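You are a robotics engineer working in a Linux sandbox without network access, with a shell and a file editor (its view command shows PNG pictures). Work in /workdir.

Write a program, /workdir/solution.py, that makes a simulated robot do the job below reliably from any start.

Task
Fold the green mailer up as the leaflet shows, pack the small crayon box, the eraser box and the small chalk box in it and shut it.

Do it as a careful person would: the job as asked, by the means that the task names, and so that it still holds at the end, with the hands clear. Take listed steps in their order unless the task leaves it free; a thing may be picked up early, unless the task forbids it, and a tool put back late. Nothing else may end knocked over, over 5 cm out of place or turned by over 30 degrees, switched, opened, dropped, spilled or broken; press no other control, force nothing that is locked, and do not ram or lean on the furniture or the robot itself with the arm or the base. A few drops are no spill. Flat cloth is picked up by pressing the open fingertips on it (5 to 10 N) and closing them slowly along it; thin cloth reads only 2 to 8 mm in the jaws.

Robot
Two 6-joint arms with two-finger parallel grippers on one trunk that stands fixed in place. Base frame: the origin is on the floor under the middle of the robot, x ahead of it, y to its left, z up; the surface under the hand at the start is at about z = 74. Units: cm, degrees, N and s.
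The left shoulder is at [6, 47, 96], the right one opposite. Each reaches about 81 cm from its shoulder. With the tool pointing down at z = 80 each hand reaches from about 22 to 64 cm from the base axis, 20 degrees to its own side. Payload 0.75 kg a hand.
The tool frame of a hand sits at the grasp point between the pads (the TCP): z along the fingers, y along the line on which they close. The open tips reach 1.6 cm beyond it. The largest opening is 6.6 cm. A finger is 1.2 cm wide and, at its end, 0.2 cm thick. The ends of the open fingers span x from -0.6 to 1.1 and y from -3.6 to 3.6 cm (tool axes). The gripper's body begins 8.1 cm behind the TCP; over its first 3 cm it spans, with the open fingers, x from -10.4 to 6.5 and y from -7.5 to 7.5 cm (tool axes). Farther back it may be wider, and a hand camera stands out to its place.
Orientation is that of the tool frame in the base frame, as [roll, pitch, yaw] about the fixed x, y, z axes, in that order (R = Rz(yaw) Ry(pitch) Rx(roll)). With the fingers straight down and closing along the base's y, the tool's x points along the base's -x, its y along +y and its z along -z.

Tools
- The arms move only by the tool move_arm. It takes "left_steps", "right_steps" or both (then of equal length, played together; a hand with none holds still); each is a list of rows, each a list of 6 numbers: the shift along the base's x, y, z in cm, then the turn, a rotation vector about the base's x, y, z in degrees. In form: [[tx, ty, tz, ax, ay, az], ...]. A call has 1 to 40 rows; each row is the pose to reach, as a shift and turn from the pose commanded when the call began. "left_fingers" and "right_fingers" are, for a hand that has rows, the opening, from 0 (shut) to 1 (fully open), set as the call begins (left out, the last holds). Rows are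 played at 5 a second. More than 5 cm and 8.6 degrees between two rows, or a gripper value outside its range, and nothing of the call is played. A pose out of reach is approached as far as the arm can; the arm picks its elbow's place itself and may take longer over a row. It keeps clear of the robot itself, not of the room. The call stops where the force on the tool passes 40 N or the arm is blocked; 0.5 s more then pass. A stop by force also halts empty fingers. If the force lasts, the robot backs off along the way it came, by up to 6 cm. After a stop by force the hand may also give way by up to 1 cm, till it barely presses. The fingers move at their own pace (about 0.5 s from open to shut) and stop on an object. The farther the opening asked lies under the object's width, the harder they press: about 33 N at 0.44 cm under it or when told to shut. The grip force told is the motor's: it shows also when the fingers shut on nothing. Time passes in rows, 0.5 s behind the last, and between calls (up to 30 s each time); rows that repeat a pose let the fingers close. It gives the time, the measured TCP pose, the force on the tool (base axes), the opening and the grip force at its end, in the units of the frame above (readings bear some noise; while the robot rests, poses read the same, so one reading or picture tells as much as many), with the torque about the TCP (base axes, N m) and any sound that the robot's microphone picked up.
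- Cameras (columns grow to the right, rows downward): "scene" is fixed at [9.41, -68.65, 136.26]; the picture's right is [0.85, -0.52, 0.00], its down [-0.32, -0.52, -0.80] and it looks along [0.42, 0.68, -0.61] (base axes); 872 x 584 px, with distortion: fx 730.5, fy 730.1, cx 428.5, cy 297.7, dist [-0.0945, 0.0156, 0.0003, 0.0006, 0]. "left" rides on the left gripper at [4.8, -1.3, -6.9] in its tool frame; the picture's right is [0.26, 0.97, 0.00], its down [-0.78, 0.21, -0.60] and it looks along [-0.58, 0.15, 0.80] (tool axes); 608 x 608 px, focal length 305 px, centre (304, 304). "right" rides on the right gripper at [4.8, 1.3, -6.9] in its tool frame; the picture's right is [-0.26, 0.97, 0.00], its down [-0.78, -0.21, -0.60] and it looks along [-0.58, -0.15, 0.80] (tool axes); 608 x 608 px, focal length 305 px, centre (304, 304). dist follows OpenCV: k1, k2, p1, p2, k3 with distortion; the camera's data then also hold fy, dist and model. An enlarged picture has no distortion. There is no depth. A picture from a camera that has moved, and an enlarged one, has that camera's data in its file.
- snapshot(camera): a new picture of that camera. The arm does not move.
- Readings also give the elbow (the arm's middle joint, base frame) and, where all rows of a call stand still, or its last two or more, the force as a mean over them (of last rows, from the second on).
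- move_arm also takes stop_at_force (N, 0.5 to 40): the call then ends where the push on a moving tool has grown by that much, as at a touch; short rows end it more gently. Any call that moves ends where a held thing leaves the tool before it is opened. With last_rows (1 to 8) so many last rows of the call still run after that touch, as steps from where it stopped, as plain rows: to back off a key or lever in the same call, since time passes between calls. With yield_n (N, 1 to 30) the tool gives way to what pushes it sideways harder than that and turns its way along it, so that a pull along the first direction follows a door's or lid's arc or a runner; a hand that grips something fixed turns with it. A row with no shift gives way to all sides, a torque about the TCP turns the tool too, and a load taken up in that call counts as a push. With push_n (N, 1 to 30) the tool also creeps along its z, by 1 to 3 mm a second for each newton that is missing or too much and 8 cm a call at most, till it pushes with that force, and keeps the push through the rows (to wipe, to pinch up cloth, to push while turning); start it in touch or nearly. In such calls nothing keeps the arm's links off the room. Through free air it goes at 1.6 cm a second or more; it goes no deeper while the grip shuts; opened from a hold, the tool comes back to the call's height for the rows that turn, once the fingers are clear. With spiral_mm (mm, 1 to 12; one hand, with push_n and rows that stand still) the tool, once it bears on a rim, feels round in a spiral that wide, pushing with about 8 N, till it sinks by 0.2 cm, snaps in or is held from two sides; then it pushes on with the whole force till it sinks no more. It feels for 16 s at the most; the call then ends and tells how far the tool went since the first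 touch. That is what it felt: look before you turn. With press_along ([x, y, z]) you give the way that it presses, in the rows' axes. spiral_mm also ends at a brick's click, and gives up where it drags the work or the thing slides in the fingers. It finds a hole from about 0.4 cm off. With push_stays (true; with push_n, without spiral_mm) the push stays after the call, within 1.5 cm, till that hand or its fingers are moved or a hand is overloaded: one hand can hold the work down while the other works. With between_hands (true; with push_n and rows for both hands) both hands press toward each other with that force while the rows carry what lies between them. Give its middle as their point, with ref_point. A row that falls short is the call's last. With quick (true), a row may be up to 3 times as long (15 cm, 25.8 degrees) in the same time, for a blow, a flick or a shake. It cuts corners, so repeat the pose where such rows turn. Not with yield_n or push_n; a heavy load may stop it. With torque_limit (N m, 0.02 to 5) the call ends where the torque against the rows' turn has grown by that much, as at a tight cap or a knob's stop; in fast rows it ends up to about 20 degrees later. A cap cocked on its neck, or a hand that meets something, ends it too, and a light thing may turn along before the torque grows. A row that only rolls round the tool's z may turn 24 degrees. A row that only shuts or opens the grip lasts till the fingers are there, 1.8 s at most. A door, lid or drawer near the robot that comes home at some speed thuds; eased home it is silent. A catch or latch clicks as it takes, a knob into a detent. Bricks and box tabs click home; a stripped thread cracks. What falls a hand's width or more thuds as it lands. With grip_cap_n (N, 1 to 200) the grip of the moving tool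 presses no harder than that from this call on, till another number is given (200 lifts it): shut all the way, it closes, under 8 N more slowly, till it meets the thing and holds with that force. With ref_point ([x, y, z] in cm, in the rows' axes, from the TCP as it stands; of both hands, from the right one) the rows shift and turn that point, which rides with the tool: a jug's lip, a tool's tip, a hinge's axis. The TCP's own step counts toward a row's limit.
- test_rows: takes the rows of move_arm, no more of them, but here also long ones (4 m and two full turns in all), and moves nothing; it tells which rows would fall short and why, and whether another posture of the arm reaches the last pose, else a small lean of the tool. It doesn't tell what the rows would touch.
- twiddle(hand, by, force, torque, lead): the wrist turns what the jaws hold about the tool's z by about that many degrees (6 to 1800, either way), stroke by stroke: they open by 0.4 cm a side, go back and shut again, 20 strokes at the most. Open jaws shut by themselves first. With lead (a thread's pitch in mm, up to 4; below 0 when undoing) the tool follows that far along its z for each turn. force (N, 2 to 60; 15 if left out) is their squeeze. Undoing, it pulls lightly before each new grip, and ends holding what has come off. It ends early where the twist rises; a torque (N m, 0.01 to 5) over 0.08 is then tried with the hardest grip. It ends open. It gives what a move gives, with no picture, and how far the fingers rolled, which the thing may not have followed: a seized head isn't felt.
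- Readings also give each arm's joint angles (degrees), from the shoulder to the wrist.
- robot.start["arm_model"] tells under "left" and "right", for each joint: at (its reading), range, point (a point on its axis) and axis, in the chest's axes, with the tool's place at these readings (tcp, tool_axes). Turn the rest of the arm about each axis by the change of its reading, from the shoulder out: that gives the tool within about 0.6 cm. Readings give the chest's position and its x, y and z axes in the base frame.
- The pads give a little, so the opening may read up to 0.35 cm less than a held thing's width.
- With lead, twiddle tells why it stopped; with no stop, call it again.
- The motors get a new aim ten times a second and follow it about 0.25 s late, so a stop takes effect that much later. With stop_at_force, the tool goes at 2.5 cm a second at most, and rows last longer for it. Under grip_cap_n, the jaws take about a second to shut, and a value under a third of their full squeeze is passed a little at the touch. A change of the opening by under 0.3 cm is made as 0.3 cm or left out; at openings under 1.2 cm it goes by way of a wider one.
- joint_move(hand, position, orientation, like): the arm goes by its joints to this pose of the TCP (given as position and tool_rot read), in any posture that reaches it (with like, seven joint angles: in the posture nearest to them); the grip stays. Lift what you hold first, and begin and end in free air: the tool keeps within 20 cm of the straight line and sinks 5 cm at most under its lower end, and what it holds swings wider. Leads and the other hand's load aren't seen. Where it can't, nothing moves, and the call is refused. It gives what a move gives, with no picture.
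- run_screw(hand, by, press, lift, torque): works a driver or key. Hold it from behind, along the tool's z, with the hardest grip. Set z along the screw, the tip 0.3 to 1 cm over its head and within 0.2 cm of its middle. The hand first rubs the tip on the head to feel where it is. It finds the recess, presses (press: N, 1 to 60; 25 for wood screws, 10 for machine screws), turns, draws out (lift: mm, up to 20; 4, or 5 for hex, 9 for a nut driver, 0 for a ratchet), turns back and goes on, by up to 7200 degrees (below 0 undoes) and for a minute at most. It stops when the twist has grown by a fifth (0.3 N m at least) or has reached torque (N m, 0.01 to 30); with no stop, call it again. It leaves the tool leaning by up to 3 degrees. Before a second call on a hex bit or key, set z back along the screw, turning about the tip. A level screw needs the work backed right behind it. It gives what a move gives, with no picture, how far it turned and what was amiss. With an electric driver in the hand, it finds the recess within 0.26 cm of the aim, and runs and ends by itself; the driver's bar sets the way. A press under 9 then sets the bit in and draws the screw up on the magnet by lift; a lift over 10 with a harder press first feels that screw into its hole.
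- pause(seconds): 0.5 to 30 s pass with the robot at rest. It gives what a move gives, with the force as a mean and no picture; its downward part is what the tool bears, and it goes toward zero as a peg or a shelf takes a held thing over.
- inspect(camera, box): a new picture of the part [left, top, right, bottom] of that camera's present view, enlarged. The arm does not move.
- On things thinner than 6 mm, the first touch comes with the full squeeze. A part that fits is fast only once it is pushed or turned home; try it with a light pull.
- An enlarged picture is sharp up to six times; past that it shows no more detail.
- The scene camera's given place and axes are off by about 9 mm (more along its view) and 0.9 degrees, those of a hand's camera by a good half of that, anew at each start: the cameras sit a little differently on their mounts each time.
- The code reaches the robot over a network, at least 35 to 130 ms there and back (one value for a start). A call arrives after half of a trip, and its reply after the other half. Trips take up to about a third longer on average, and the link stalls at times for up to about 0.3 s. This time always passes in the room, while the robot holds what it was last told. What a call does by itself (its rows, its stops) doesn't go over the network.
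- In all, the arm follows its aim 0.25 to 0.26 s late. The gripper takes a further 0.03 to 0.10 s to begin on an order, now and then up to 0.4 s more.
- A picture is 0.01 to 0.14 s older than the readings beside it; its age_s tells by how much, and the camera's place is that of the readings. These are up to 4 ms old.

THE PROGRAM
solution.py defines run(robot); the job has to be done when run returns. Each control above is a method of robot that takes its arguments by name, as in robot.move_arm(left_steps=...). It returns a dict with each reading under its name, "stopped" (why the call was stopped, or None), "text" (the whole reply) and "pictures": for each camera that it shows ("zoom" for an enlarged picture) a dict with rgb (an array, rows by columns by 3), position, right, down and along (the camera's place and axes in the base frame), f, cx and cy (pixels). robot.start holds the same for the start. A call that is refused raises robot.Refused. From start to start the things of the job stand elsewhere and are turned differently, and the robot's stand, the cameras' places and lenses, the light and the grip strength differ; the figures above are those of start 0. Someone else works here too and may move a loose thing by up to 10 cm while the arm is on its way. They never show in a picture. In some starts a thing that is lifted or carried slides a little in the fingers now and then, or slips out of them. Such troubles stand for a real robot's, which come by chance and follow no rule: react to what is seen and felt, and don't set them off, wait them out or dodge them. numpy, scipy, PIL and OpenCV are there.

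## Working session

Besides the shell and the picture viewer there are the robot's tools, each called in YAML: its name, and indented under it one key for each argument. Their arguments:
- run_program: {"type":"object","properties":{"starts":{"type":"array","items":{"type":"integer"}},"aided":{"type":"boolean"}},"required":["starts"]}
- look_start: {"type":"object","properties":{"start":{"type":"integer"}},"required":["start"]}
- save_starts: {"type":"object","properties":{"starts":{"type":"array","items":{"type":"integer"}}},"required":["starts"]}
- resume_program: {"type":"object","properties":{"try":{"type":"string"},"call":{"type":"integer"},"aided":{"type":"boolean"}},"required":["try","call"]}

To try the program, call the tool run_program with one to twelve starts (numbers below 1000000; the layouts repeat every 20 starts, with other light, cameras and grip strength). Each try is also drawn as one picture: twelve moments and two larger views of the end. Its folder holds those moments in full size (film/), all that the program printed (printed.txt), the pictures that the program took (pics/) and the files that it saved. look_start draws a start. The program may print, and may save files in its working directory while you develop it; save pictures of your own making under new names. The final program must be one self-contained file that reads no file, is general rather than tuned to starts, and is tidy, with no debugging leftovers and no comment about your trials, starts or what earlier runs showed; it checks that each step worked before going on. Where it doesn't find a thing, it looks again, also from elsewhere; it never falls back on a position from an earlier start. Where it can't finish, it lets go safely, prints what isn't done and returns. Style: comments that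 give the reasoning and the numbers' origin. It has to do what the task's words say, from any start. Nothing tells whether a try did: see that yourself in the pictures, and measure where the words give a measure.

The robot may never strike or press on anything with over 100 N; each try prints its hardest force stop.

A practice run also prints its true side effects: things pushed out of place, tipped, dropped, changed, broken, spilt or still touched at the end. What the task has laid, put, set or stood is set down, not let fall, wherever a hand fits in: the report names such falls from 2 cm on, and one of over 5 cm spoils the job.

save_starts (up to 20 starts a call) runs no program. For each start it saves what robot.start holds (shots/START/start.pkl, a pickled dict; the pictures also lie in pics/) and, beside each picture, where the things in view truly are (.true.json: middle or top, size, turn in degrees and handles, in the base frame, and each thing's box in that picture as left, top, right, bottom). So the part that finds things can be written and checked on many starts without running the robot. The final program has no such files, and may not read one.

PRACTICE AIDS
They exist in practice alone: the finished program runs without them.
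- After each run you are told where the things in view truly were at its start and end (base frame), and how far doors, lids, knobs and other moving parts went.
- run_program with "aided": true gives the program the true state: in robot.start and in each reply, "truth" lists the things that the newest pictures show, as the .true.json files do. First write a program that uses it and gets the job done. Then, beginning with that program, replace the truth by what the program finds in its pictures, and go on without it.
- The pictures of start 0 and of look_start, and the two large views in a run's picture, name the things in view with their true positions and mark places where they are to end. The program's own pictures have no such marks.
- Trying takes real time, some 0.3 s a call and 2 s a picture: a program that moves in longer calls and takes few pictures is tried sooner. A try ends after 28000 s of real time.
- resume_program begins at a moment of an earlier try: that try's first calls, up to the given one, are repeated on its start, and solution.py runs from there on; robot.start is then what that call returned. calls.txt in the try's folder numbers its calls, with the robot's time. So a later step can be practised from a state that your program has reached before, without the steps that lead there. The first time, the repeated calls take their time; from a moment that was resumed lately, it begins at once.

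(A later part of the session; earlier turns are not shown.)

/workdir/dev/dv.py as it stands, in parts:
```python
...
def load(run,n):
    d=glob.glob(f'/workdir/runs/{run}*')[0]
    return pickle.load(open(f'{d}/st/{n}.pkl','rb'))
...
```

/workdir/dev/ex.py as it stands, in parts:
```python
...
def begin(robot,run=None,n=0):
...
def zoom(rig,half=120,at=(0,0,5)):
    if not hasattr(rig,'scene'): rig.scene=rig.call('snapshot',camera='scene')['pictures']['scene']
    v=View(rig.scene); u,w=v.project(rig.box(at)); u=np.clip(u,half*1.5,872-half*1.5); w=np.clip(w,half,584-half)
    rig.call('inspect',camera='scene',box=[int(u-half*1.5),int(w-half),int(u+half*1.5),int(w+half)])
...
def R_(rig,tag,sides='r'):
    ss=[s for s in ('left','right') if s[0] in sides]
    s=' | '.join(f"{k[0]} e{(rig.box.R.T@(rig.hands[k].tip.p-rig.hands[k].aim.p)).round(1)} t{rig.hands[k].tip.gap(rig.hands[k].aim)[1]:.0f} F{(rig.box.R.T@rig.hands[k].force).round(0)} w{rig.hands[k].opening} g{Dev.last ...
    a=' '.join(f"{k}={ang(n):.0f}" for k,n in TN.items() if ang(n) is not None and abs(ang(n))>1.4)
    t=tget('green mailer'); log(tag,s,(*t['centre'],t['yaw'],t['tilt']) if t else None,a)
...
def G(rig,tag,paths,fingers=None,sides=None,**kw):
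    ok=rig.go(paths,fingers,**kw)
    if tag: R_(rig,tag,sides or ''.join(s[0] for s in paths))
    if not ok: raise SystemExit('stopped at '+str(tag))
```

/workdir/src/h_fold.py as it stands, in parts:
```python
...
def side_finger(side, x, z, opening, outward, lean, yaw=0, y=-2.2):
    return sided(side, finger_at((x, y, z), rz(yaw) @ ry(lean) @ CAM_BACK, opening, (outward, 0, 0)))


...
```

```bash
cd /workdir; cat src/c_vision.py src/d_hands.py src/f_survey.py
```

```text
from b_mailer import *

# ----------------------------------------------------------------------------------------------
# Pictures
# ----------------------------------------------------------------------------------------------


class View:
    """A picture with its camera's pose (x right, y down, z ahead)."""

    def __init__(self, picture):
        u, _, v = np.linalg.svd(np.array([picture["right"], picture["down"], picture["along"]], float).T)
        self.pose = Pose(picture["position"], u @ v)
        self.f = vec(picture["f"], picture.get("fy", picture["f"]))
        self.centre = vec(picture["cx"], picture["cy"]) - 0.5
        self.dist = picture.get("dist")
        self.rgb = np.asarray(picture["rgb"])
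        # The log ratio of green to the larger other colour is about 0.4 on the card and about 0 on
        # the table in any light; the 12 grey levels keep the grain of dark parts out of it.
        soft = cv2.GaussianBlur(self.rgb.astype(np.float32), (0, 0), 0.7)
        self.green = np.log((soft[..., 1] + 12) / (np.maximum(soft[..., 0], soft[..., 2]) + 12))
        self.bright = soft.max(2)
        self.not_green = self.rgb[..., ::2].mean(2, dtype=np.float32)

    def depth(self, points):
        return (points - self.pose.p) @ self.pose.R[:, 2]

    def project(self, points):
        d = (points - self.pose.p) @ self.pose.R
        xy = d[..., :2] / np.maximum(d[..., 2:], 1e-3)
        if self.dist is not None:
            r2 = np.minimum(np.sum(xy * xy, -1, keepdims=True), 1.5)
            xy = xy * (1 + self.dist[0] * r2 + self.dist[1] * r2 * r2)
        return xy * self.f + self.centre

    def shows(self, points, rim=4):
        uv = self.project(points)
        size = vec(*self.rgb.shape[1::-1])
        return (self.depth(points) > 2) & np.all((uv > rim) & (uv < size - 1 - rim), -1)


def sample(image, uv, outside=0.0):
    return map_coordinates(image, [uv[..., 1], uv[..., 0]], order=1, cval=outside)


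def sharpest_rise(image, uv, normal, offset):
    """Sub-pixel place of the rise in `image` within 2.5 px of the offset along the normal."""
    e = np.arange(-2.5, 2.6, 0.5)
    profile = sample(image, uv[:, None] + (offset[:, None] + e)[..., None] * normal[:, None])
    rise = np.maximum(np.diff(profile, axis=1), 0) ** 2 + 1e-6
    return offset + rise @ (e[1:] - 0.25) / rise.sum(1)


def contour(view, poses):
    """Points on the panels' edges as the view sees them: panel, place, pixel, outward normal in the
    picture, and how far along the ray just outside of the edge another panel lies (1 = at the edge)."""
    panel = EDGES[:, 0].astype(int)
    R = np.array([poses[n].R for n in NAMES])[panel]
    P = np.einsum("nij,nj->ni", R[:, :, :2], EDGES[:, 1:3]) + np.array([poses[n].p for n in NAMES])[panel]
    along = np.einsum("nij,nj->ni", R[:, :, :2], EDGES[:, 3:5])
    out = np.cross(along, P - view.pose.p)
    out *= (np.sign(np.sum(out * np.cross(along, R[:, :, 2]), 1)) / np.linalg.norm(out, axis=1))[:, None]
    P = P + R[:, :, 2] * (CARD / 2 * np.sign(np.sum(out * R[:, :, 2], 1)))[:, None]
    seen = view.shows(P)
    panel, P, along, out = panel[seen], P[seen], along[seen], out[seen]
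    uv = view.project(P)
    normal = (view.project(P + 0.01 * along) - uv)[:, ::-1] * [1, -1]
    outward = np.sign(np.sum(normal * (view.project(P + 0.01 * out) - uv), 1))
    normal *= (outward / (np.linalg.norm(normal, axis=1) + 1e-12))[:, None]
    hits = ray_hits(poses, view.pose.p, P + 0.3 * out - view.pose.p)
    hits[np.arange(len(P)), panel] = np.inf
    return panel, P, uv, normal, hits.min(1, initial=np.inf)


def seek_outline(view, uv, normal, reach):
    """Offsets along the normals to where green gives way to something lit that is not green.
    Dark things don't count: they may be a finger in front of the card."""
    step = 0.5 if reach < 8 else 1.0
    s = np.arange(-reach - 4, reach + 4.01, step)
    k = int(3 / step)
    line = uv[:, None] + s[None, :, None] * normal[:, None]
    green, bright = sample(view.green, line), sample(view.bright, line)
    card = np.cumsum(np.clip((green - 0.1) / 0.15, 0, 1), 1)
    behind = np.cumsum(np.clip((0.25 - green) / 0.15, 0, 1) * np.clip((bright - 45) / 25, 0, 1), 1)
    j = np.arange(k, len(s) - k - 1)
    score = np.minimum(card[:, j] - card[:, j - k], behind[:, j + k] - behind[:, j]) / k
    best = np.argmax(score - 0.3 * np.abs(s[j]) / reach, 1)
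    found = score[np.arange(len(uv)), best] > 0.6
    return sharpest_rise(view.not_green, uv, normal, s[j][best] + step / 2), found


class Fit:
    """Draws the model onto the green outline in some views, by Gauss-Newton steps with a narrowing search.
    Unknown are the mailer's pose, a correction of each camera and the named creases; the `doubt`s
    are their standard deviations beforehand (cm, degrees)."""

    def __init__(self, views, pose, angles, doubt, camera_doubt, crease_doubt=None, reaches=(24, 16, 10, 6, 4, 3)):
        self.views, self.pose, self.angles = views, pose, dict(angles)
        self.creases = list(crease_doubt or {})
        spread = np.r_[doubt, np.tile(np.repeat(camera_doubt, 3), len(views)), [crease_doubt[n] for n in self.creases]]
        prior = np.diag(1 / spread ** 2)
        x = np.zeros(len(spread))
        for reach in reaches:
            J, r, self.panel, self.expected = self.measure(reach)
            scale = max(0.7, reach / 5)
            dx = np.zeros(len(x))
            for widen in (3, 2, 1, 1, 1):
                # Neighbouring edge points share their errors, so each counts as twice as noisy.
                w = 1 / (1 + ((r - J @ dx) / (scale * widen)) ** 2) / (2 * scale) ** 2
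                information = (J * w[:, None]).T @ J + prior
                dx = np.linalg.solve(information, J.T @ (w * r) - prior @ x)
            x += dx
            self.apply(dx)
        self.covariance = np.linalg.inv(information)
        self.panel = self.panel[np.abs(r - J @ dx) < 1.5]
        self.support = len(self.panel)
        sd = np.sqrt(np.diag(self.covariance))
        self.pose_sd = sd[:6]
        self.crease_sd = dict(zip(self.creases, sd[len(sd) - len(self.creases):]))

    def measure(self, reach):
        poses = {n: self.pose @ p for n, p in folded(self.angles).items()}
        first_crease = 6 + 6 * len(self.views)
        rows, offsets, panels, expected = [], [], [], 0
        for k, view in enumerate(self.views):
            panel, P, uv, normal, behind = contour(view, poses)
            offset, found = seek_outline(view, uv, normal, reach)
            use = found & np.isinf(behind)
            expected += np.isinf(behind).sum()
            panel, P, uv, normal = panel[use], P[use], uv[use], normal[use]
            G = np.stack([np.sum((view.project(P + 0.01 * e) - uv) * normal, 1) / 0.01 for e in np.eye(3)], 1)
            J = np.zeros((len(P), first_crease + len(self.creases)))
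            J[:, :6] = np.c_[G, np.radians(np.cross(P - self.pose.p, G))]
            J[:, 6 + 6 * k:12 + 6 * k] = -np.c_[G, np.radians(np.cross(P - view.pose.p, G))]
            for i, name in enumerate(self.creases):
                swing = np.cross(poses[name].R @ PANELS[name]["axis"], P - poses[name](PANELS[name]["pivot"]))
                J[:, first_crease + i] = CARRIED[panel, NAMES.index(name)] * np.radians(np.sum(swing * G, 1))
            rows.append(J)
            offsets.append(offset[use])
            panels.append(panel)
        return np.vstack(rows), np.concatenate(offsets), np.concatenate(panels), expected

    def apply(self, dx):
        def moved(pose, d):
            return Pose(pose.p + d[:3], rot(d[3:6]) @ pose.R)

        self.pose = moved(self.pose, dx)
        for k, view in enumerate(self.views):
            view.pose = moved(view.pose, dx[6 + 6 * k:])
        for name, d in zip(self.creases, dx[6 + 6 * len(self.views):]):
            self.angles[name] = self.angles.get(name, 0.0) + d


def on_table(x, y, yaw):
    return Pose((x, y, TABLE + CARD / 2), rz(yaw))


def find_blank(views):
    """Coarse pose of the flat blank and the share of it that was seen: the green of the views, laid on
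    a 0.5 cm map of the table, is matched with the die cut at every 4 degrees."""
    cell, x0, y0, half = 0.5, -15.0, -85.0, 56
    Y, X = np.meshgrid(np.arange(y0, 75, cell), np.arange(x0, 100, cell))
    P = np.stack([X, Y, np.full_like(X, TABLE + CARD)], -1)
    vote, seen = np.zeros(X.shape), np.zeros(X.shape)
    for view in views:
        uv, shown = view.project(P), view.shows(P)
        card = shown & (sample(view.green, uv) > 0.22)
        bare = shown & ~card & (sample(view.bright, uv) > 70)
        vote += 1.0 * card - 1.0 * bare
        seen += card
    vote = np.clip(vote, -1, 1).astype(np.float32)
    best = (-np.inf,)
    for yaw in range(-180, 180, 4):
        shape = np.zeros((2 * half + 1, 2 * half + 1), np.uint8)
        for panel in PANELS.values():
            corners = (panel["outline"] @ rz(yaw)[:2, :2].T / cell + half)[:, ::-1]
            cv2.fillPoly(shape, [np.round(corners * 16).astype(np.int32)], 1, shift=4)
        rim = cv2.dilate(shape, np.ones((9, 9), np.uint8)) - shape
        _, score, _, (j, i) = cv2.minMaxLoc(cv2.matchTemplate(vote, shape - np.float32(0.5) * rim, cv2.TM_CCORR))
        if score > best[0]:
            share = np.mean(seen[i:i + len(shape), j:j + len(shape)][shape > 0] > 0)
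            best = (score, on_table(x0 + (i + half) * cell, y0 + (j + half) * cell, yaw), share)
    return best[1:]


def find_fingertips(views, tip, opening):
    """Corrects `tip`, the fingertips' pose in a hand camera's frame, on the open fingers' outline.
    The fingers are what stays dark in all views while the room behind them changes."""
    view = views[0]
    image = np.max([v.bright for v in views], 0)
    table = np.median(image[:200])
    t = np.linspace(0.15, 0.9, 14)[:, None]
    points, along, middle = [], [], []
    for s in (-1, 1):
        # Outline edges of a finger, triangulated from pictures at several openings: the 1 cm wide
        # end, and the first 2 cm of the inner far edge and of the outer near edge.
        for a, b in (((0.5, 0, 0), (-0.5, 0, 0)), ((-0.5, 0, 0), (-1.28, 0.21, -2)), ((0.46, 0.09, 0), (0.83, 0.94, -2))):
            a, b = ((vec(*c) + [0, opening / 2, 0]) * [1, s, 1] for c in (a, b))
            points.append(a + t * (b - a))
            along.append(np.tile(unit(b - a), (len(t), 1)))
            middle.append(np.tile(vec(0, s * (opening / 2 + 0.3), -1.2), (len(t), 1)))
    points, along, middle = np.vstack(points), np.vstack(along), np.vstack(middle)

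    def pixels(pose, P):
        d = pose(P)
        return d[:, :2] / d[:, 2:] * view.f + view.centre

    x = np.zeros(6)
    for reach in (18, 12, 8, 5, 3):
        pose = tip @ nudge(x)
        uv = pixels(pose, points)
        normal = (pixels(pose, points + 0.01 * along) - uv)[:, ::-1] * [1, -1]
        normal *= (np.sign(np.sum(normal * (uv - pixels(pose, middle)), 1)) / np.linalg.norm(normal, axis=1))[:, None]
        s = np.arange(-reach - 3, reach + 3.1)
        lit = np.clip((sample(image, uv[:, None] + s[None, :, None] * normal[:, None]) / table - 0.4) / 0.3, 0, 1)
        rise = lit[:, 4:] - lit[:, :-4]
        best = np.argmax(rise - 0.3 * np.abs(s[2:-2]) / reach, 1)
        found = rise[np.arange(len(uv)), best] > 0.5
        edge = uv + sharpest_rise(image, uv, normal, s[2:-2][best])[:, None] * normal

        def misfit(x):
            off = np.sum((pixels(tip @ nudge(x), points) - edge) * normal, 1)[found]
            return np.r_[off / max(1.0, reach / 5), x[:3] / 1.0, x[3:] / 0.4]

        result = least_squares(misfit, x, loss="soft_l1")
        x = result.x
    return tip @ nudge(x), np.sum(np.abs(result.fun[:-6]) < 1.5) / len(points)
from c_vision import *

# ----------------------------------------------------------------------------------------------
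# The hands: where they truly are, and how to get them where they should be
# ----------------------------------------------------------------------------------------------
# All planning is done for the "tip" pose: the tool's axes, with the origin in the middle between
# the very ends of the fingers.

NOMINAL_TIP = Pose((0.35, 0, 1.7))

# Standard deviations of what differs anew at each start: joint zeros (degrees), the arm's foot and
# the camera's mount (cm, degrees).
ERROR_SPREAD = np.r_[[1.0, 1.0, 1.0, 2.5, 2.5, 3.0], [0.6] * 3, [0.4] * 3, [0.6] * 3, [0.6] * 3]


def give(side, q):
    """How far each joint sags under the arm's weight, and how far friction makes it trail its command
    (degrees; fitted to commands and readings). The shoulder's grow with the arm's overhang."""
    overhang = np.linalg.norm((forward(side, q)((0, 0, -11)) - shoulder(side))[:2]) / 50
    return vec(0, 1.4 * overhang, 0.41, 0, 0, 0), vec(0.34, 0.06 + 0.7 * overhang, 0.46, 0.13, 0.1, 0.32)


class Hand:
    """Commands lead the joints by what they sag and trail. The commanded pose, which the robot doesn't
    tell, and a factor on the friction are learnt from the readings."""

    def __init__(self, side, reply):
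        self.side = side
        self.errors = np.zeros(len(ERROR_SPREAD))
        self.take(reply)
        self.mount = self.reading.inv() @ View(reply["pictures"][side]).pose
        self.tip_in_camera = self.mount.inv() @ NOMINAL_TIP
        self.friction = 1.0
        self.doubt = np.diag([0] * 6 + [0.2]) ** 2
        self.halted()

    def take(self, reply):
        roll, pitch, yaw = reply[self.side + "_tool_rot"]
        self.reading = Pose(reply[self.side + "_position"], rz(yaw) @ ry(pitch) @ rx(roll))
        self.joints = inverse(self.side, self.reading)
        self.opening = reply[self.side + "_grip_width"]
        self.force = vec(*reply.get(self.side + "_mean force", reply[self.side + "_force"]))

    def foot(self, errors):
        at = Pose(shoulder(self.side))
        return at @ nudge(errors[6:12]) @ at.inv()

    def camera_at(self, joints, errors=None):
        e = self.errors if errors is None else errors
        return self.foot(e) @ forward(self.side, joints + e[:6]) @ self.mount @ nudge(e[12:])

    @property
    def tip(self):
        return self.camera_at(self.joints) @ self.tip_in_camera

    def tool_for(self, tip):
        return self.foot(self.errors).inv() @ tip @ (self.mount @ nudge(self.errors[12:]) @ self.tip_in_camera).inv()

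    def joints_for(self, tip):
        return inverse(self.side, self.tool_for(tip)) - self.errors[:6]

    def swing(self, start, goal):
        """Waypoints on the way that the joints take by themselves: it turns the wrist the way that it can."""
        a, b = self.joints_for(start), self.joints_for(goal)
        n = 1 + int(np.abs(b - a).max() / 30)
        return [Pose(start.toward(goal, k / n).p, (self.camera_at(a + (b - a) * k / n) @ self.tip_in_camera).R)
                for k in range(1, n + 1)]

    def reaches(self, tip):
        """Short of the stretched elbow (60.6 cm), of the straight wrist and of the rolls' stops."""
        q = self.joints_for(tip)
        return wrist_distance(self.side, self.tool_for(tip)) < 59 and q[1] < 66 and 12 < q[4] < 122 and max(abs(q[3]), abs(q[5])) < 170

    def rows(self, tips):
        """The rows of a call that takes the tip through `tips`, which count as commanded from now on."""
        before, first, rows = self.joints_for(self.aim), self.command, []
        for tip in tips:
            q = self.joints_for(tip)
            sag, play = give(self.side, q)
            self.lead = np.clip(self.lead + (q - before) / 0.08, -1, 1)
            self.command = forward(self.side, q - sag + self.lead * play * self.friction)
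            rows.append([*map(float, self.command.p - first.p), *map(float, rotvec(self.command.R @ first.R.T))])
            before = q
        way = vec(1, 0.3) @ self.aim.gap(tips[-1])
        self.doubt += np.diag(vec(1, 1, 1.5, 2, 2, 2, 0.2) * (0.025 + 0.002 * way)) ** 2
        self.aim = tips[-1]
        return rows

    def learn(self):
        """At rest in free air: a Kalman step on how far the reading is from the expected one."""
        def apart(a, b):
            return np.r_[a.p - b.p, rotvec(b.R.T @ a.R)]

        q = self.joints_for(self.aim)
        sag, play = give(self.side, q)
        expected = forward(self.side, q)
        H = np.c_[np.eye(6), apart(forward(self.side, q - np.trunc(self.lead) * play), expected)]
        gain = self.doubt @ H.T @ np.linalg.inv(H @ self.doubt @ H.T + np.diag([0.07] * 3 + [0.25] * 3) ** 2)
        x = gain @ apart(self.reading, expected)
        self.doubt -= gain @ H @ self.doubt
        self.command = Pose(self.command.p + x[:3], self.command.R @ rot(x[3:6]))
        self.friction = np.clip(self.friction + x[6], 0.5, 1.6)
        self.aim = self.tip

    def halted(self):
        """After a stop the command is anchored anew, about where the hand has got to."""
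        self.command, self.aim, self.lead = self.reading, self.tip, np.zeros(6)
        self.doubt += np.diag([0.7] * 3 + [1.0] * 3 + [0]) ** 2


def calibrate(hands, sightings, blank):
    """Least squares for both arms' errors and the blank's pose. A sighting is (side, joint readings,
    the camera's pose over the blank as the picture gives it, weights of that pose)."""
    n = len(ERROR_SPREAD)
    sides = list(hands)

    def split(x):
        return {s: x[3 + i * n:3 + (i + 1) * n] for i, s in enumerate(sides)}

    def misfit(x):
        errors, over = split(x), on_table(*x[:3]).inv()
        out = [e / ERROR_SPREAD for e in errors.values()]
        for side, joints, seen, weights in sightings:
            camera = over @ hands[side].camera_at(joints, errors[side])
            out.append(weights @ np.r_[camera.p - seen.p, rotvec(camera.R @ seen.R.T)])
        return np.concatenate(out)

    start = np.r_[blank.p[:2], blank.yaw, np.concatenate([hands[s].errors for s in sides])]
    result = least_squares(misfit, start, loss="soft_l1", f_scale=2.0, max_nfev=25)
    for side, errors in split(result.x).items():
        hands[side].errors = errors
    return on_table(*result.x[:3]), result.fun[2 * n:].reshape(-1, 6)
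from e_rig import *

# ----------------------------------------------------------------------------------------------
# Finding the blank, and learning the arms' errors on it
# ----------------------------------------------------------------------------------------------

FLAT_DOUBT = (2, 2, 0.01, 0.01, 0.01, 3)


def park(side):
    """High up and out of the other arm's way."""
    return Pose((27, 33 * SIDE[side], 102), DOWN)


def survey_poses(hand, centre):
    """Views of the blank that work all three wrist joints: (turn about the vertical, lean toward the
    hand's own side, lean toward the robot, height)."""
    s = SIDE[hand.side]
    for turn, lean, back, height in ((0, 10, 0, 22), (-45, 15, -15, 15), (-90, 30, 0, 14), (-20, 50, -10, 12),
                                     (0, 30, 25, 14), (45, 25, 10, 12), (90, 25, 0, 14), (30, 15, -15, 17)):
        for more in range(0, 40, 3):
            R = rx(-s * min(lean + more, 55)) @ ry(-back) @ rz(s * turn) @ DOWN
            sight = R @ (-0.35, 0, 0.93)
            p = centre + sight / sight[2] * height + (0, 0.4 * s * more, 0)
            pose = Pose((np.clip(p[0], 27, 44), *p[1:]), R)
            if hand.reaches(pose):
                yield pose
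                break


def sight_blank(view, blank, doubt):
    """The camera's pose over the blank, and its weights; None if too little of the outline fits."""
    fit = Fit([view], blank, {}, [1e-3] * 6, doubt, reaches=(48, 32, 24, 16, 10, 6, 4, 3) if doubt[1] > 1 else (16, 10, 6, 4, 3))
    if fit.support < max(60, 0.4 * fit.expected):
        return None
    turn = np.kron(np.eye(2), blank.R.T)
    # What the arm's model leaves unexplained is about 0.05 cm and 0.1 degrees.
    covariance = turn @ fit.covariance[6:12, 6:12] @ turn.T + np.diag([0.05] * 3 + [0.1] * 3) ** 2
    return blank.inv() @ view.pose, np.linalg.inv(np.linalg.cholesky(covariance))


def survey(rig):
    """Returns the blank's pose; the hands then know their errors."""
    rig.move({s: [rig.hands[s].aim.shifted(0, 0, max(0, 100 - rig.hands[s].aim.p[2])), park(s)] for s in SIDE},
             fingers=dict.fromkeys(SIDE, FULL_OPENING), free=True)
    views = [View(p) for p in rig.robot.start["pictures"].values()] + [rig.view("scene")]
    blank, share = find_blank(views)
    if share < 0.5:
        raise Trouble("the flat mailer was not found")
    sightings = []
    for side in ("right", "left"):
        hand, views = rig.hands[side], []
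        for pose in list(survey_poses(hand, blank((0, 4, 0)))):
            rig.move({side: pose}, free=True)
            views.append(rig.view(side))
            known = sum(s[0] == side for s in sightings)
            seen = sight_blank(views[-1], blank, (2, 4) if known < 3 else (0.7, 1))
            if seen:
                sightings.append((side, hand.joints, *seen))
                blank, misfit = calibrate(rig.hands, sightings, blank)
            hand.aim = hand.tip
        hand.tip_in_camera, share = find_fingertips(views, (hand.mount @ nudge(hand.errors[12:])).inv() @ NOMINAL_TIP, hand.opening)
        hand.aim = hand.tip
        log(side, "views", len(views), sum(s[0] == side for s in sightings), "fingers", share, (hand.mount @ nudge(hand.errors[12:]) @ hand.tip_in_camera).p, "errors", hand.errors)
        rig.move({side: park(side)}, free=True)
    log("blank", blank.p, blank.yaw, "misfit", np.sqrt(np.mean(misfit ** 2, 1)))
    return blank
```

```bash
cd /workdir; cat dev/dv.py dev/shape.py dev/vw.py dev/lg dev/py dev/lay.py; dev/lg 200 | tail -30
```

```text
"""dev harness: logging, state pickles for resume"""
import sys, pickle, os, builtins, time, glob
import numpy as np
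sys.path.insert(0,'/workdir/src')
np.set_printoptions(precision=2,suppress=True,linewidth=220)
_f=None
def log(*a):
    global _f
    if _f is None: _f=open('log.txt','a')
    print(f'[{Dev.n}]',*[f'{x:.2f}' if isinstance(x,(float,np.floating)) else x for x in a],file=_f,flush=True)
builtins.log=log
class Dev:
    n=0; obj=None; truth=None; last=None
    def __init__(s,robot,n=0):
        s._r=robot; s.start=robot.start; s.Refused=robot.Refused; Dev.n=n; Dev.obj=None
        global _f; _f=None
        os.makedirs('st',exist_ok=True); Dev.truth=robot.start.get('truth'); Dev.last=robot.start
    def save(s):
        if Dev.obj is not None: pickle.dump(Dev.obj,open(f'st/{Dev.n}.pkl','wb'))
    def __reduce__(s): return (type(None),())
    def __getattr__(s,name):
        f=getattr(s._r,name)
        def g(**kw):
            if not os.path.exists(f'st/{Dev.n}.pkl'): s.save()
            r=f(**kw); Dev.n+=1
            if 'truth' in r: Dev.truth=r['truth']
            if 'left_position' in r: Dev.last=r
            if r.get('stopped'): log('STOPPED',r['stopped'])
            for l in r.get('text','').split('\n'):
                if 'out of reach' in l or 'sound' in l or 'heard' in l: log('NOTE',l[:220])
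            with open('texts.txt','a') as t: t.write(f'--- {Dev.n} {name} { {k:v for k,v in kw.items() if "steps" not in k} }\n{r.get("text")}\n')
            return r
        return g
def load(run,n):
    d=glob.glob(f'/workdir/runs/{run}*')[0]
    return pickle.load(open(f'{d}/st/{n}.pkl','rb'))
def tangles():
    return ' '.join(f"{t['name'].replace('green mailer ','').replace('left','L').replace('right','R')}={t['now']}" for t in Dev.truth or [] if 'now' in t)
def tget(name):
    for t in Dev.truth or []:
        if t['name']==name: return t
"""dev: box model of the gripper (tip frame), clearances and drawings"""
from vw import *
from scipy.spatial import cKDTree
def hexa(x0,y0,z0,x1,y1,z1):
    return np.array([(x,y,z0) for x,y in ((x0[0],y0[0]),(x0[1],y0[0]),(x0[1],y0[1]),(x0[0],y0[1]))]+[(x,y,z1) for x,y in ((x1[0],y1[0]),(x1[1],y1[0]),(x1[1],y1[1]),(x1[0],y1[1]))],float)
def box(x,y,z): return hexa(x,y,z[0],x,y,z[1])
def parts(w,side='right'):
    P={}; c=1.3 if side=='right' else -1.3
    for s in (-1,1):
        P[f'f{s:+d}']=hexa((-.5,.5),(s*w/2,s*(w/2+.15)),0,(-3.2,2.2),(s*(w/2+.75),s*(w/2+3.1)),-7)
        P[f'c{s:+d}']=box((-2.6,2.0),(s*(w/2+.75),s*(w/2+3.3)),(-7,-9.3))
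    P['rail']=box((-2.8,2.0),(-7.5,7.5),(-9.3,-11.8))
    P['cam']=box((2,6.1),(c-1.1,c+1.1),(-9.6,-11.7))
    P['motor']=box((-4,1.5),(-2.5,2.5),(-11.8,-15.5))
    P['d405']=np.array([(x,y,z) for y in (-2.2,2.2) for x,z in ((-7.2,-15.9),(-11.9,-13.9),(-11,-11.6),(-4,-13.8))])
    P['wrist']=box((-3.5,2),(-3,3),(-15.5,-23))
    return P
ED=[(0,1),(1,2),(2,3),(3,0),(4,5),(5,6),(6,7),(7,4),(0,4),(1,5),(2,6),(3,7)]
FA=[(0,1,2,3),(4,5,6,7),(0,1,5,4),(1,2,6,5),(2,3,7,6),(3,0,4,7)]
_c={}
def cloud(w,side):
    k=(round(w,1),side)
    if k not in _c:
        out={}
        for n,V in parts(w,side).items():
            pts=[]
            for a,b,c,d in FA:
                nu=int(max(np.linalg.norm(V[b]-V[a]),np.linalg.norm(V[c]-V[d]))/0.35)+2; nv=int(max(np.linalg.norm(V[d]-V[a]),np.linalg.norm(V[c]-V[b]))/0.35)+2
                u,v=[g.ravel()[:,None] for g in np.meshgrid(np.linspace(0,1,nu),np.linspace(0,1,nv))]
                pts.append((1-v)*((1-u)*V[a]+u*V[b])+v*((1-u)*V[d]+u*V[c]))
            out[n]=np.vstack(pts)
        _c[k]=out
    return _c[k]
def pdist(name,pose,P):
    q=pose.inv()(P); o=PANELS[name]['outline']; d=np.full(len(q),1e3)
    for a,b in zip(o,np.roll(o,-1,0)):
        t=np.clip((q[:,:2]-a)@(b-a)/((b-a)@(b-a)),0,1); d=np.minimum(d,np.linalg.norm(q[:,:2]-a-t[:,None]*(b-a),axis=1))
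    d[within(o,q[:,:2])]=0
    return np.hypot(d,q[:,2])-CARD/2
def clear(hands,angles,B=None,under=1.0,skip_tip=1.2):
    """hands: {side:(pose in mailer frame, opening)} -> text of near pairs"""
    poses=folded(angles); out=[]; C={}
    for side,(T,w) in hands.items():
        C[side]={n:T(p[p[:,2]<-skip_tip]) for n,p in cloud(w,side).items()}
        for n,P in C[side].items():
            for name in NAMES:
                if np.abs(poses[name].R[2,2]-1)<1e-3 and abs(poses[name].p[2])<1e-3: continue
                q=poses[name].inv()(P); o=PANELS[name]['outline']
                m=(np.abs(q[:,2])<under+.2)&np.all(q[:,:2]>o.min(0)-under,1)&np.all(q[:,:2]<o.max(0)+under,1)
                if m.any():
                    d=pdist(name,poses[name],P[m]).min()
                    if d<under: out.append(f'{side[0]}.{n}-{name}:{d:.1f}')
            if n[0]!='f' and P[:,2].min()<under+0.5: out.append(f'{side[0]}.{n}-table:{P[:,2].min():.1f}')
            if B is not None:
                W=B(P); d=np.hypot(np.maximum(W[:,0]-17,0),np.maximum(W[:,2]-83,0)).min()
                if d<under: out.append(f'{side[0]}.{n}-platform:{d:.1f}')
        if B is not None:
            tool=B@T@NOMINAL_TIP.inv(); q=inverse(side,tool); wd=wrist_distance(side,tool)
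            if not (wd<58 and q[1]<65 and 18<q[4]<118 and max(abs(q[3]),abs(q[5]))<160): out.append(f'{side[0]} REACH d{wd:.0f} q{q[1:].round()}')
    if len(C)==2:
        a,b=(np.vstack(list(C[s].values()))[::3] for s in ('left','right'))
        d=cKDTree(a).query(b)[0].min()
        if d<4: out.append(f'hands:{d:.1f}')
    return ' '.join(out)
def draw(hands,angles,eye=(30,-50,30),k=11,size=420,at=(0,0,7)):
    z=unit(-vec(*eye)); x=unit(np.cross(z,(0,0,1)) if abs(z[2])<0.99 else vec(1,0,0)); y=np.cross(z,x); M=np.array([x,y,z])
    pts=[];col=[]
    for n,p in folded(angles).items():
        o=PANELS[n]['outline']; g=np.stack(np.meshgrid(np.arange(o[:,0].min(),o[:,0].max(),.08),np.arange(o[:,1].min(),o[:,1].max(),.08)),-1).reshape(-1,2); g=g[within(o,g)]
        sh=0.55+0.45*abs(p.R[:,2]@unit((.3,-.5,.8))); pts.append(p(np.c_[g,np.zeros(len(g))])); col.append(np.tile(vec(90,200,90)*sh,(len(g),1)))
        e=np.vstack([a+(b-a)*np.linspace(0,1,150)[:,None] for a,b in zip(o,np.roll(o,-1,0))]); pts.append(p(np.c_[e,np.zeros(len(e))])-0.15*z); col.append(np.zeros((len(e),3)))
    for side,(T,w) in hands.items():
        for n,P in cloud(w,side).items():
            pts.append(T(P)); col.append(np.tile((255,150,80) if side=='left' else (80,120,255),(len(P),1)))
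        for n,V in parts(w,side).items():
            e=np.vstack([V[a]+(V[b]-V[a])*np.linspace(0,1,120)[:,None] for a,b in ED]); pts.append(T(e)); col.append(np.tile((120,50,0) if side=='left' else (0,0,140),(len(e),1)))
    P=(np.vstack(pts)-at)@M.T; col=np.vstack(col); o=np.argsort(-P[:,2]); uv=(P[o,:2]*k+size/2).astype(int); ok=np.all((uv>=0)&(uv<size),1)
    im=np.full((size,size,3),255,np.uint8); im[uv[ok,1],uv[ok,0]]=col[o][ok]; return im
import sys; sys.path.insert(0,'/workdir/dev')
from dv import *
from f_survey import *
import json
def loadview(path):
    path=path[:-4] if path.endswith('.png') else path
    j=json.load(open(path+'.json')); j['rgb']=cv2.imread(path+'.png')[...,::-1].copy(); return View(j)
def overlay(view,pose,angles,k=1,col=(0,0,255),img=None):
    if img is None: img=cv2.resize(view.rgb[...,::-1].copy(),None,fx=k,fy=k,interpolation=cv2.INTER_CUBIC)
    poses={n:pose@p for n,p in folded(angles).items()}
    S=edge_samples(0.2); P=np.zeros((len(S),3))
    for i,n in enumerate(NAMES):
        m=S[:,0]==i; P[m]=poses[n](np.c_[S[m,1:3],np.zeros(m.sum())])
    vis=(ray_hits(poses,view.pose.p,P-view.pose.p).min(1)>0.99)&view.shows(P)
    for u,v in view.project(P[vis]): cv2.circle(img,(int(round((u+.5)*k-.5)),int(round((v+.5)*k-.5))),1 if k>1 else 0,col,-1)
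    return img
#!/bin/bash
cd /workdir/runs; d=$(ls -d [0-9]* | tail -1); echo $d; sed 's/  */ /g; s/\[ /[/g; s/ \]/]/g' $d/log.txt | cut -c1-${1:-230}
#!/bin/bash
cd /tmp; PYTHONPATH=$PYTHONPATH:/workdir/dev python3 "$@"
from vw import *
L={}
for s in range(20):
    T={}
    for f in glob.glob(f'/workdir/shots/{s}/pics/*.true.json'):
        for t in json.load(open(f))['things']: T[t['name']]=t
    e=T['eraser box']; m=T['green mailer']
    L[s]=dict(tray=Pose((*e['centre'][:2],0),rz(e['yaw']-3)),box=on_table(*m['centre'][:2],m['yaw']),T=T)
def tray_pts(s):
    g=np.stack(np.meshgrid(np.linspace(-6.5,6.5,27),np.linspace(-14,14,57)),-1).reshape(-1,2)
    return L[s]['tray'](np.c_[g,np.zeros(len(g))])
if __name__=='__main__':
  for s in range(20):
    P=tray_pts(s); out=[]
    for x0,yaw in ((32,-90),(36,-90),(40,-90),(34,-75),(36,-60),(34,-105)):
        for y0 in np.arange(5,-30,-0.5):
            q=on_table(x0,y0,yaw).inv()(P)
            if not ((np.abs(q[:,1])<5.5)&(np.abs(q[:,0])<22.2)).any() and not ((np.abs(q[:,1])<11.5)&(np.abs(q[:,0])<14.3)).any(): break
        out.append(y0)
    print(s,out)
048_start2
[236] carried r e[0.2 0.4 0.3] t0 F[3. -4. 6.] w0.22 g33 (36.5, -10.0, 74.2, -90.0, 0) lid=3 earFL=84 outerL=48 topL=42 innerL=2 earBR=89 outerR=90 topR=79 innerR=100
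[236] [37.03 -10.18 74.14] -90.26
[238] 5.2 l e[0.2 0.2 0.2] t0 F[1. 1. 3.] w6.59 g0 (36.6, -9.9, 74.1, -90.0, 0) lid=3 earFL=89 outerL=85 topL=95 innerL=9 earBR=89 outerR=90 topR=79 innerR=100
[239] 3.9 l e[0.1 0.4 0.6] t1 F[-7. -3. 4.] w3.91 g1 (36.5, -9.6, 74.1, -90.0, 0) front=88 lid=3 earFL=90 outerL=90 topL=100 innerL=34 earBR=89 outerR=90 topR=79 innerR=100
[240] 2.4 l e[-0.2 0.4 0.2] t0 F[-1. 0. -2.] w2.14 g2 (36.6, -9.8, 74.2, -90.0, 0) front=88 lid=3 earFL=89 outerL=89 topL=98 innerL=59 earBR=89 outerR=90 topR=79 innerR=100
[241] shut l e[-0.2 0.3 -0.2] t0 F[7. 5. -3.] w1.53 g23 (36.6, -9.5, 74.5, -90.0, 2) lid=3 earFL=89 outerL=89 topL=83 innerL=84 earBR=89 outerR=90 topR=79 innerR=100
[242] drag l e[0. 0.5 2.] t1 F[-6. -4. 22.] w1.48 g22 (36.7, -9.8, 74.1, -90.0, 0) lid=2 earFL=90 outerL=90 topL=77 innerL=91 earBR=89 outerR=90 topR=79 innerR=100
[243] open l e[-0.4 0.3 -0.4] t1 F[0. 1. -5.] w1.91 g5 (36.5, -9.5, 74.5, -90.0, 2) front=88 lid=4 earFL=89 outerL=89 topL=82 innerL=85 earBR=89 outerR=90 topR=79 innerR=100
[244] shut l e[-0.6 0.2 -0.9] t1 F[6. 4. -6.] w0.85 g25 (36.4, -9.4, 74.8, -90.0, 4) front=88 lid=4 earFL=90 outerL=90 topL=70 innerL=110 earBR=90 outerR=90 topR=79 innerR=100
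[245] drag l e[-0.3 0.4 0.7] t0 F[-6. -3. 11.] w0.83 g24 (36.7, -9.8, 74.1, -90.0, 0) front=88 lid=2 earFL=90 outerL=90 topL=71 innerL=109 earBR=90 outerR=90 topR=79 innerR=100
[246] open l e[-0.1 0.4 0.] t0 F[1. 2. -3.] w1.85 g1 (36.7, -9.8, 74.2, -90.0, 0) front=88 lid=2 earFL=90 outerL=90 topL=76 innerL=103 earBR=90 outerR=90 topR=79 innerR=100
[247] shut l e[-0.5 0.2 -0.5] t1 F[7. 5. -5.] w0.85 g24 (36.6, -9.6, 74.5, -89.0, 2) lid=2 earFL=90 outerL=90 topL=76 innerL=104 earBR=90 outerR=90 topR=79 innerR=100
[248] drag l e[-0.1 0.5 1.6] t0 F[-13. -8. 20.] w0.85 g24 (36.9, -10.0, 74.1, -90.0, 0) lid=2 earFL=90 outerL=90 topL=78 innerL=103 earBR=90 outerR=90 topR=79 innerR=100
[249] open l e[-0. 0.3 0.1] t0 F[0. 1. -2.] w1.85 g0 (36.9, -9.9, 74.1, -90.0, 0) front=88 lid=2 earFL=90 outerL=90 topL=78 innerL=101 earBR=90 outerR=90 topR=79 innerR=100
[251] out l e[0. 0. 0.] t0 F[5. 2. -2.] w2.95 g0 (36.9, -9.9, 74.1, -90.0, 0) back=90 lid=2 earFL=89 topL=78 earFR=89 earBR=90 outerR=90 topR=79 innerR=100
```

View /workdir/start0/pics/000_scene.png

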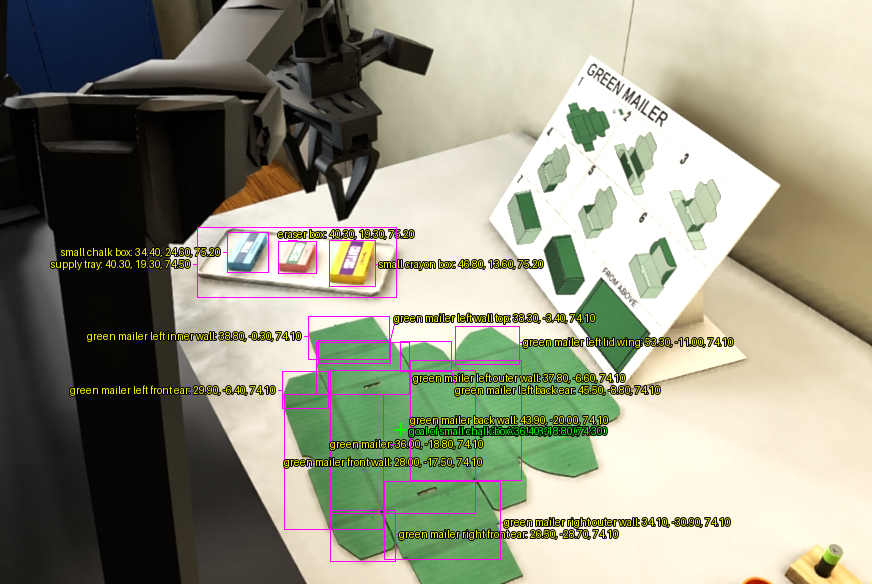

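```bash
cd /workdir; cat > solution.py <<'E'
import sys; sys.path.insert(0,'/workdir/dev')
from ex import *
def run(robot):
    rig=begin(robot,'048',251)
    rig.box=load('048',250).box
    s='left'
    def P(z,x=7.4): return side_finger(s,x,z,0,-1,50,0,-1.5)
    G(rig,'pre',{s:P(8.5,9)},{s:0},free=True)
    G(rig,'above',{s:P(6.3)},step=1,free=True)
    for z in (5.4,4.9,4.4,3.9):
        G(rig,f'z{z}',{s:P(z)},step=0.5,rest=2)
    G(rig,'up',{s:[P(6.5),P(8.5,9)]},step=1,free=True)
    zoom(rig,70,(-9,1,5)); R_(rig,'end','lr')
E
```

```text
(no output)
```

resume_program:
  try: "048_start2"
  call: 251
  aided: true

```text
start 2: the program crashed; ended at 689 s after 1 calls; force stops 0; side effects: kit mailer lid is still touched; kit mailer right dust is still touched; picture: runs/049_start2/film.png
truly, at the start (base frame, cm): green mailer middle [34.3, -12.4, 74.1], turned -92.0 degrees; small crayon box middle [48.3, 23.2, 75.2], turned -99.0 degrees; green mailer inside top [34.7, -12.4, 74.3], turned -92.0 degrees; eraser box middle [39.9, 25.0, 75.2], turned -99.0 degrees; small chalk box middle [32.1, 26.8, 75.2], turned -99.0 degrees; green mailer left front ear middle [26.8, -0.9, 74.1], turned to -0.0 degrees (shut 90.0, open 0.0); green mailer front wall middle [26.3, -12.2, 74.1], turned to 0.0 degrees (shut 90.0, open 0.0); green mailer left outer wall middle [34.7, -0.1, 74.1], turned to -0.0 degrees (shut 90.0, open 0.0); green mailer left wall top middle [34.8, 3.1, 74.1], turned to -0.0 degrees (shut 90.0, open 0.0); green mailer left inner wall middle [34.9, 6.2, 74.1], turned to -0.0 degrees (shut 90.0, open 0.0); green mailer left back ear middle [42.6, -1.4, 74.1], turned to 0.0 degrees (shut 90.0, open 0.0); green mailer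 back wall middle [42.4, -12.6, 74.1], turned to -0.0 degrees (shut 90.0, open 0.0); green mailer right front ear middle [26.1, -23.4, 74.1], turned to -0.0 degrees (shut 90.0, open 0.0); green mailer right outer wall middle [34.0, -24.6, 74.1], turned to -0.0 degrees (shut 90.0, open 0.0); supply tray middle [39.9, 25.0, 74.5], turned -102.0 degrees; green mailer right wall top middle [33.9, -27.9, 74.1], turned to -0.0 degrees (shut 90.0, open 0.0)
truly, at the end (base frame, cm): green mailer middle [36.9, -9.9, 74.1], turned -90.0 degrees; small crayon box middle [48.3, 23.2, 75.2], turned -99.0 degrees; green mailer inside top [37.3, -9.9, 74.3], turned -90.0 degrees; eraser box middle [39.9, 25.0, 75.2], turned -99.0 degrees; small chalk box middle [32.1, 26.8, 75.2], turned -99.0 degrees; green mailer right lid wing middle [41.8, -20.2, 85.0], turned to 0.8 degrees (shut 90.0, open 0.0); green mailer left wall top middle [36.9, -0.9, 80.0], turned to 77.9 degrees (shut 90.0, open 0.0); green mailer right wall top middle [36.9, -18.9, 80.0], turned to 79.3 degrees (shut 90.0, open 0.0); green mailer right back ear middle [39.8, -18.9, 76.9], turned to 89.5 degrees (shut 90.0, open 0.0); green mailer left lid wing middle [41.9, 0.4, 85.0], turned to 0.1 degrees (shut 90.0, open 0.0); green mailer left front ear middle [33.9, -0.9, 77.0], turned to 89.4 degrees (shut 90.0, open 0.0); green mailer left outer wall middle [36.9, -0.5, 77.1], turned to 89.6 degrees (shut 90.0, open 0.0); green mailer left inner wall middle [36.9, -1.2, 77.3], turned to 101.2 degrees (shut 90.0, open 0.0); green mailer right inner wall middle [36.9, -18.5, 77.3], turned to 99.8 degrees (shut 90.0, open 0.0); green mailer right outer wall middle [36.9, -19.2, 77.1], turned to 89.6 degrees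 (shut 90.0, open 0.0); green mailer lid middle [41.9, -9.9, 84.9], turned to 2.0 degrees (shut 90.0, open 0.0)
truly, parts that move: green mailer left front ear turns from 90 (shut) to 0 (open) degrees: -0 at the start, -0 to 90 on the way, 89.4 at the end; green mailer front wall turns from 90 (shut) to 0 (open) degrees: 0 at the start, 0 to 88.5 on the way, 88.5 at the end; green mailer left outer wall turns from 90 (shut) to 0 (open) degrees: -0 at the start, -0 to 90.4 on the way, 89.6 at the end; green mailer left wall top turns from 90 (shut) to 0 (open) degrees: -0 at the start, -0 to 99.5 on the way, 77.9 at the end; green mailer left inner wall turns from 90 (shut) to 0 (open) degrees: -0 at the start, -0 to 110.4 on the way, 101.2 at the end; green mailer left back ear turns from 90 (shut) to 0 (open) degrees: 0 at the start, 0 to 0 on the way, 0 at the end; green mailer back wall turns from 90 (shut) to 0 (open) degrees: -0 at the start, -0 to 90.1 on the way, 90.1 at the end; green mailer right front ear turns from 90 (shut) to 0 (open) degrees: -0 at the start, -0 to 89.4 on the way, 89.4 at the end
stopped at pre
```

```bash
cd /workdir; dev/lg 220
```

```text
049_start2
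[252] NOTE left hand out of reach, approached as far as the arm can: row 8 (row 8: joint 6 at its end (1 is at the shoulder); short by 0.4 cm and 3.0 degrees)
[252] pre l e[0. 0. 0.] t0 F[1. 0. 2.] w0.0 g26 (36.9, -9.9, 74.1, -90.0, 0) lid=2 earFL=89 outerL=90 topL=78 innerL=101 earBR=90 outerR=90 topR=79 innerR=100
```

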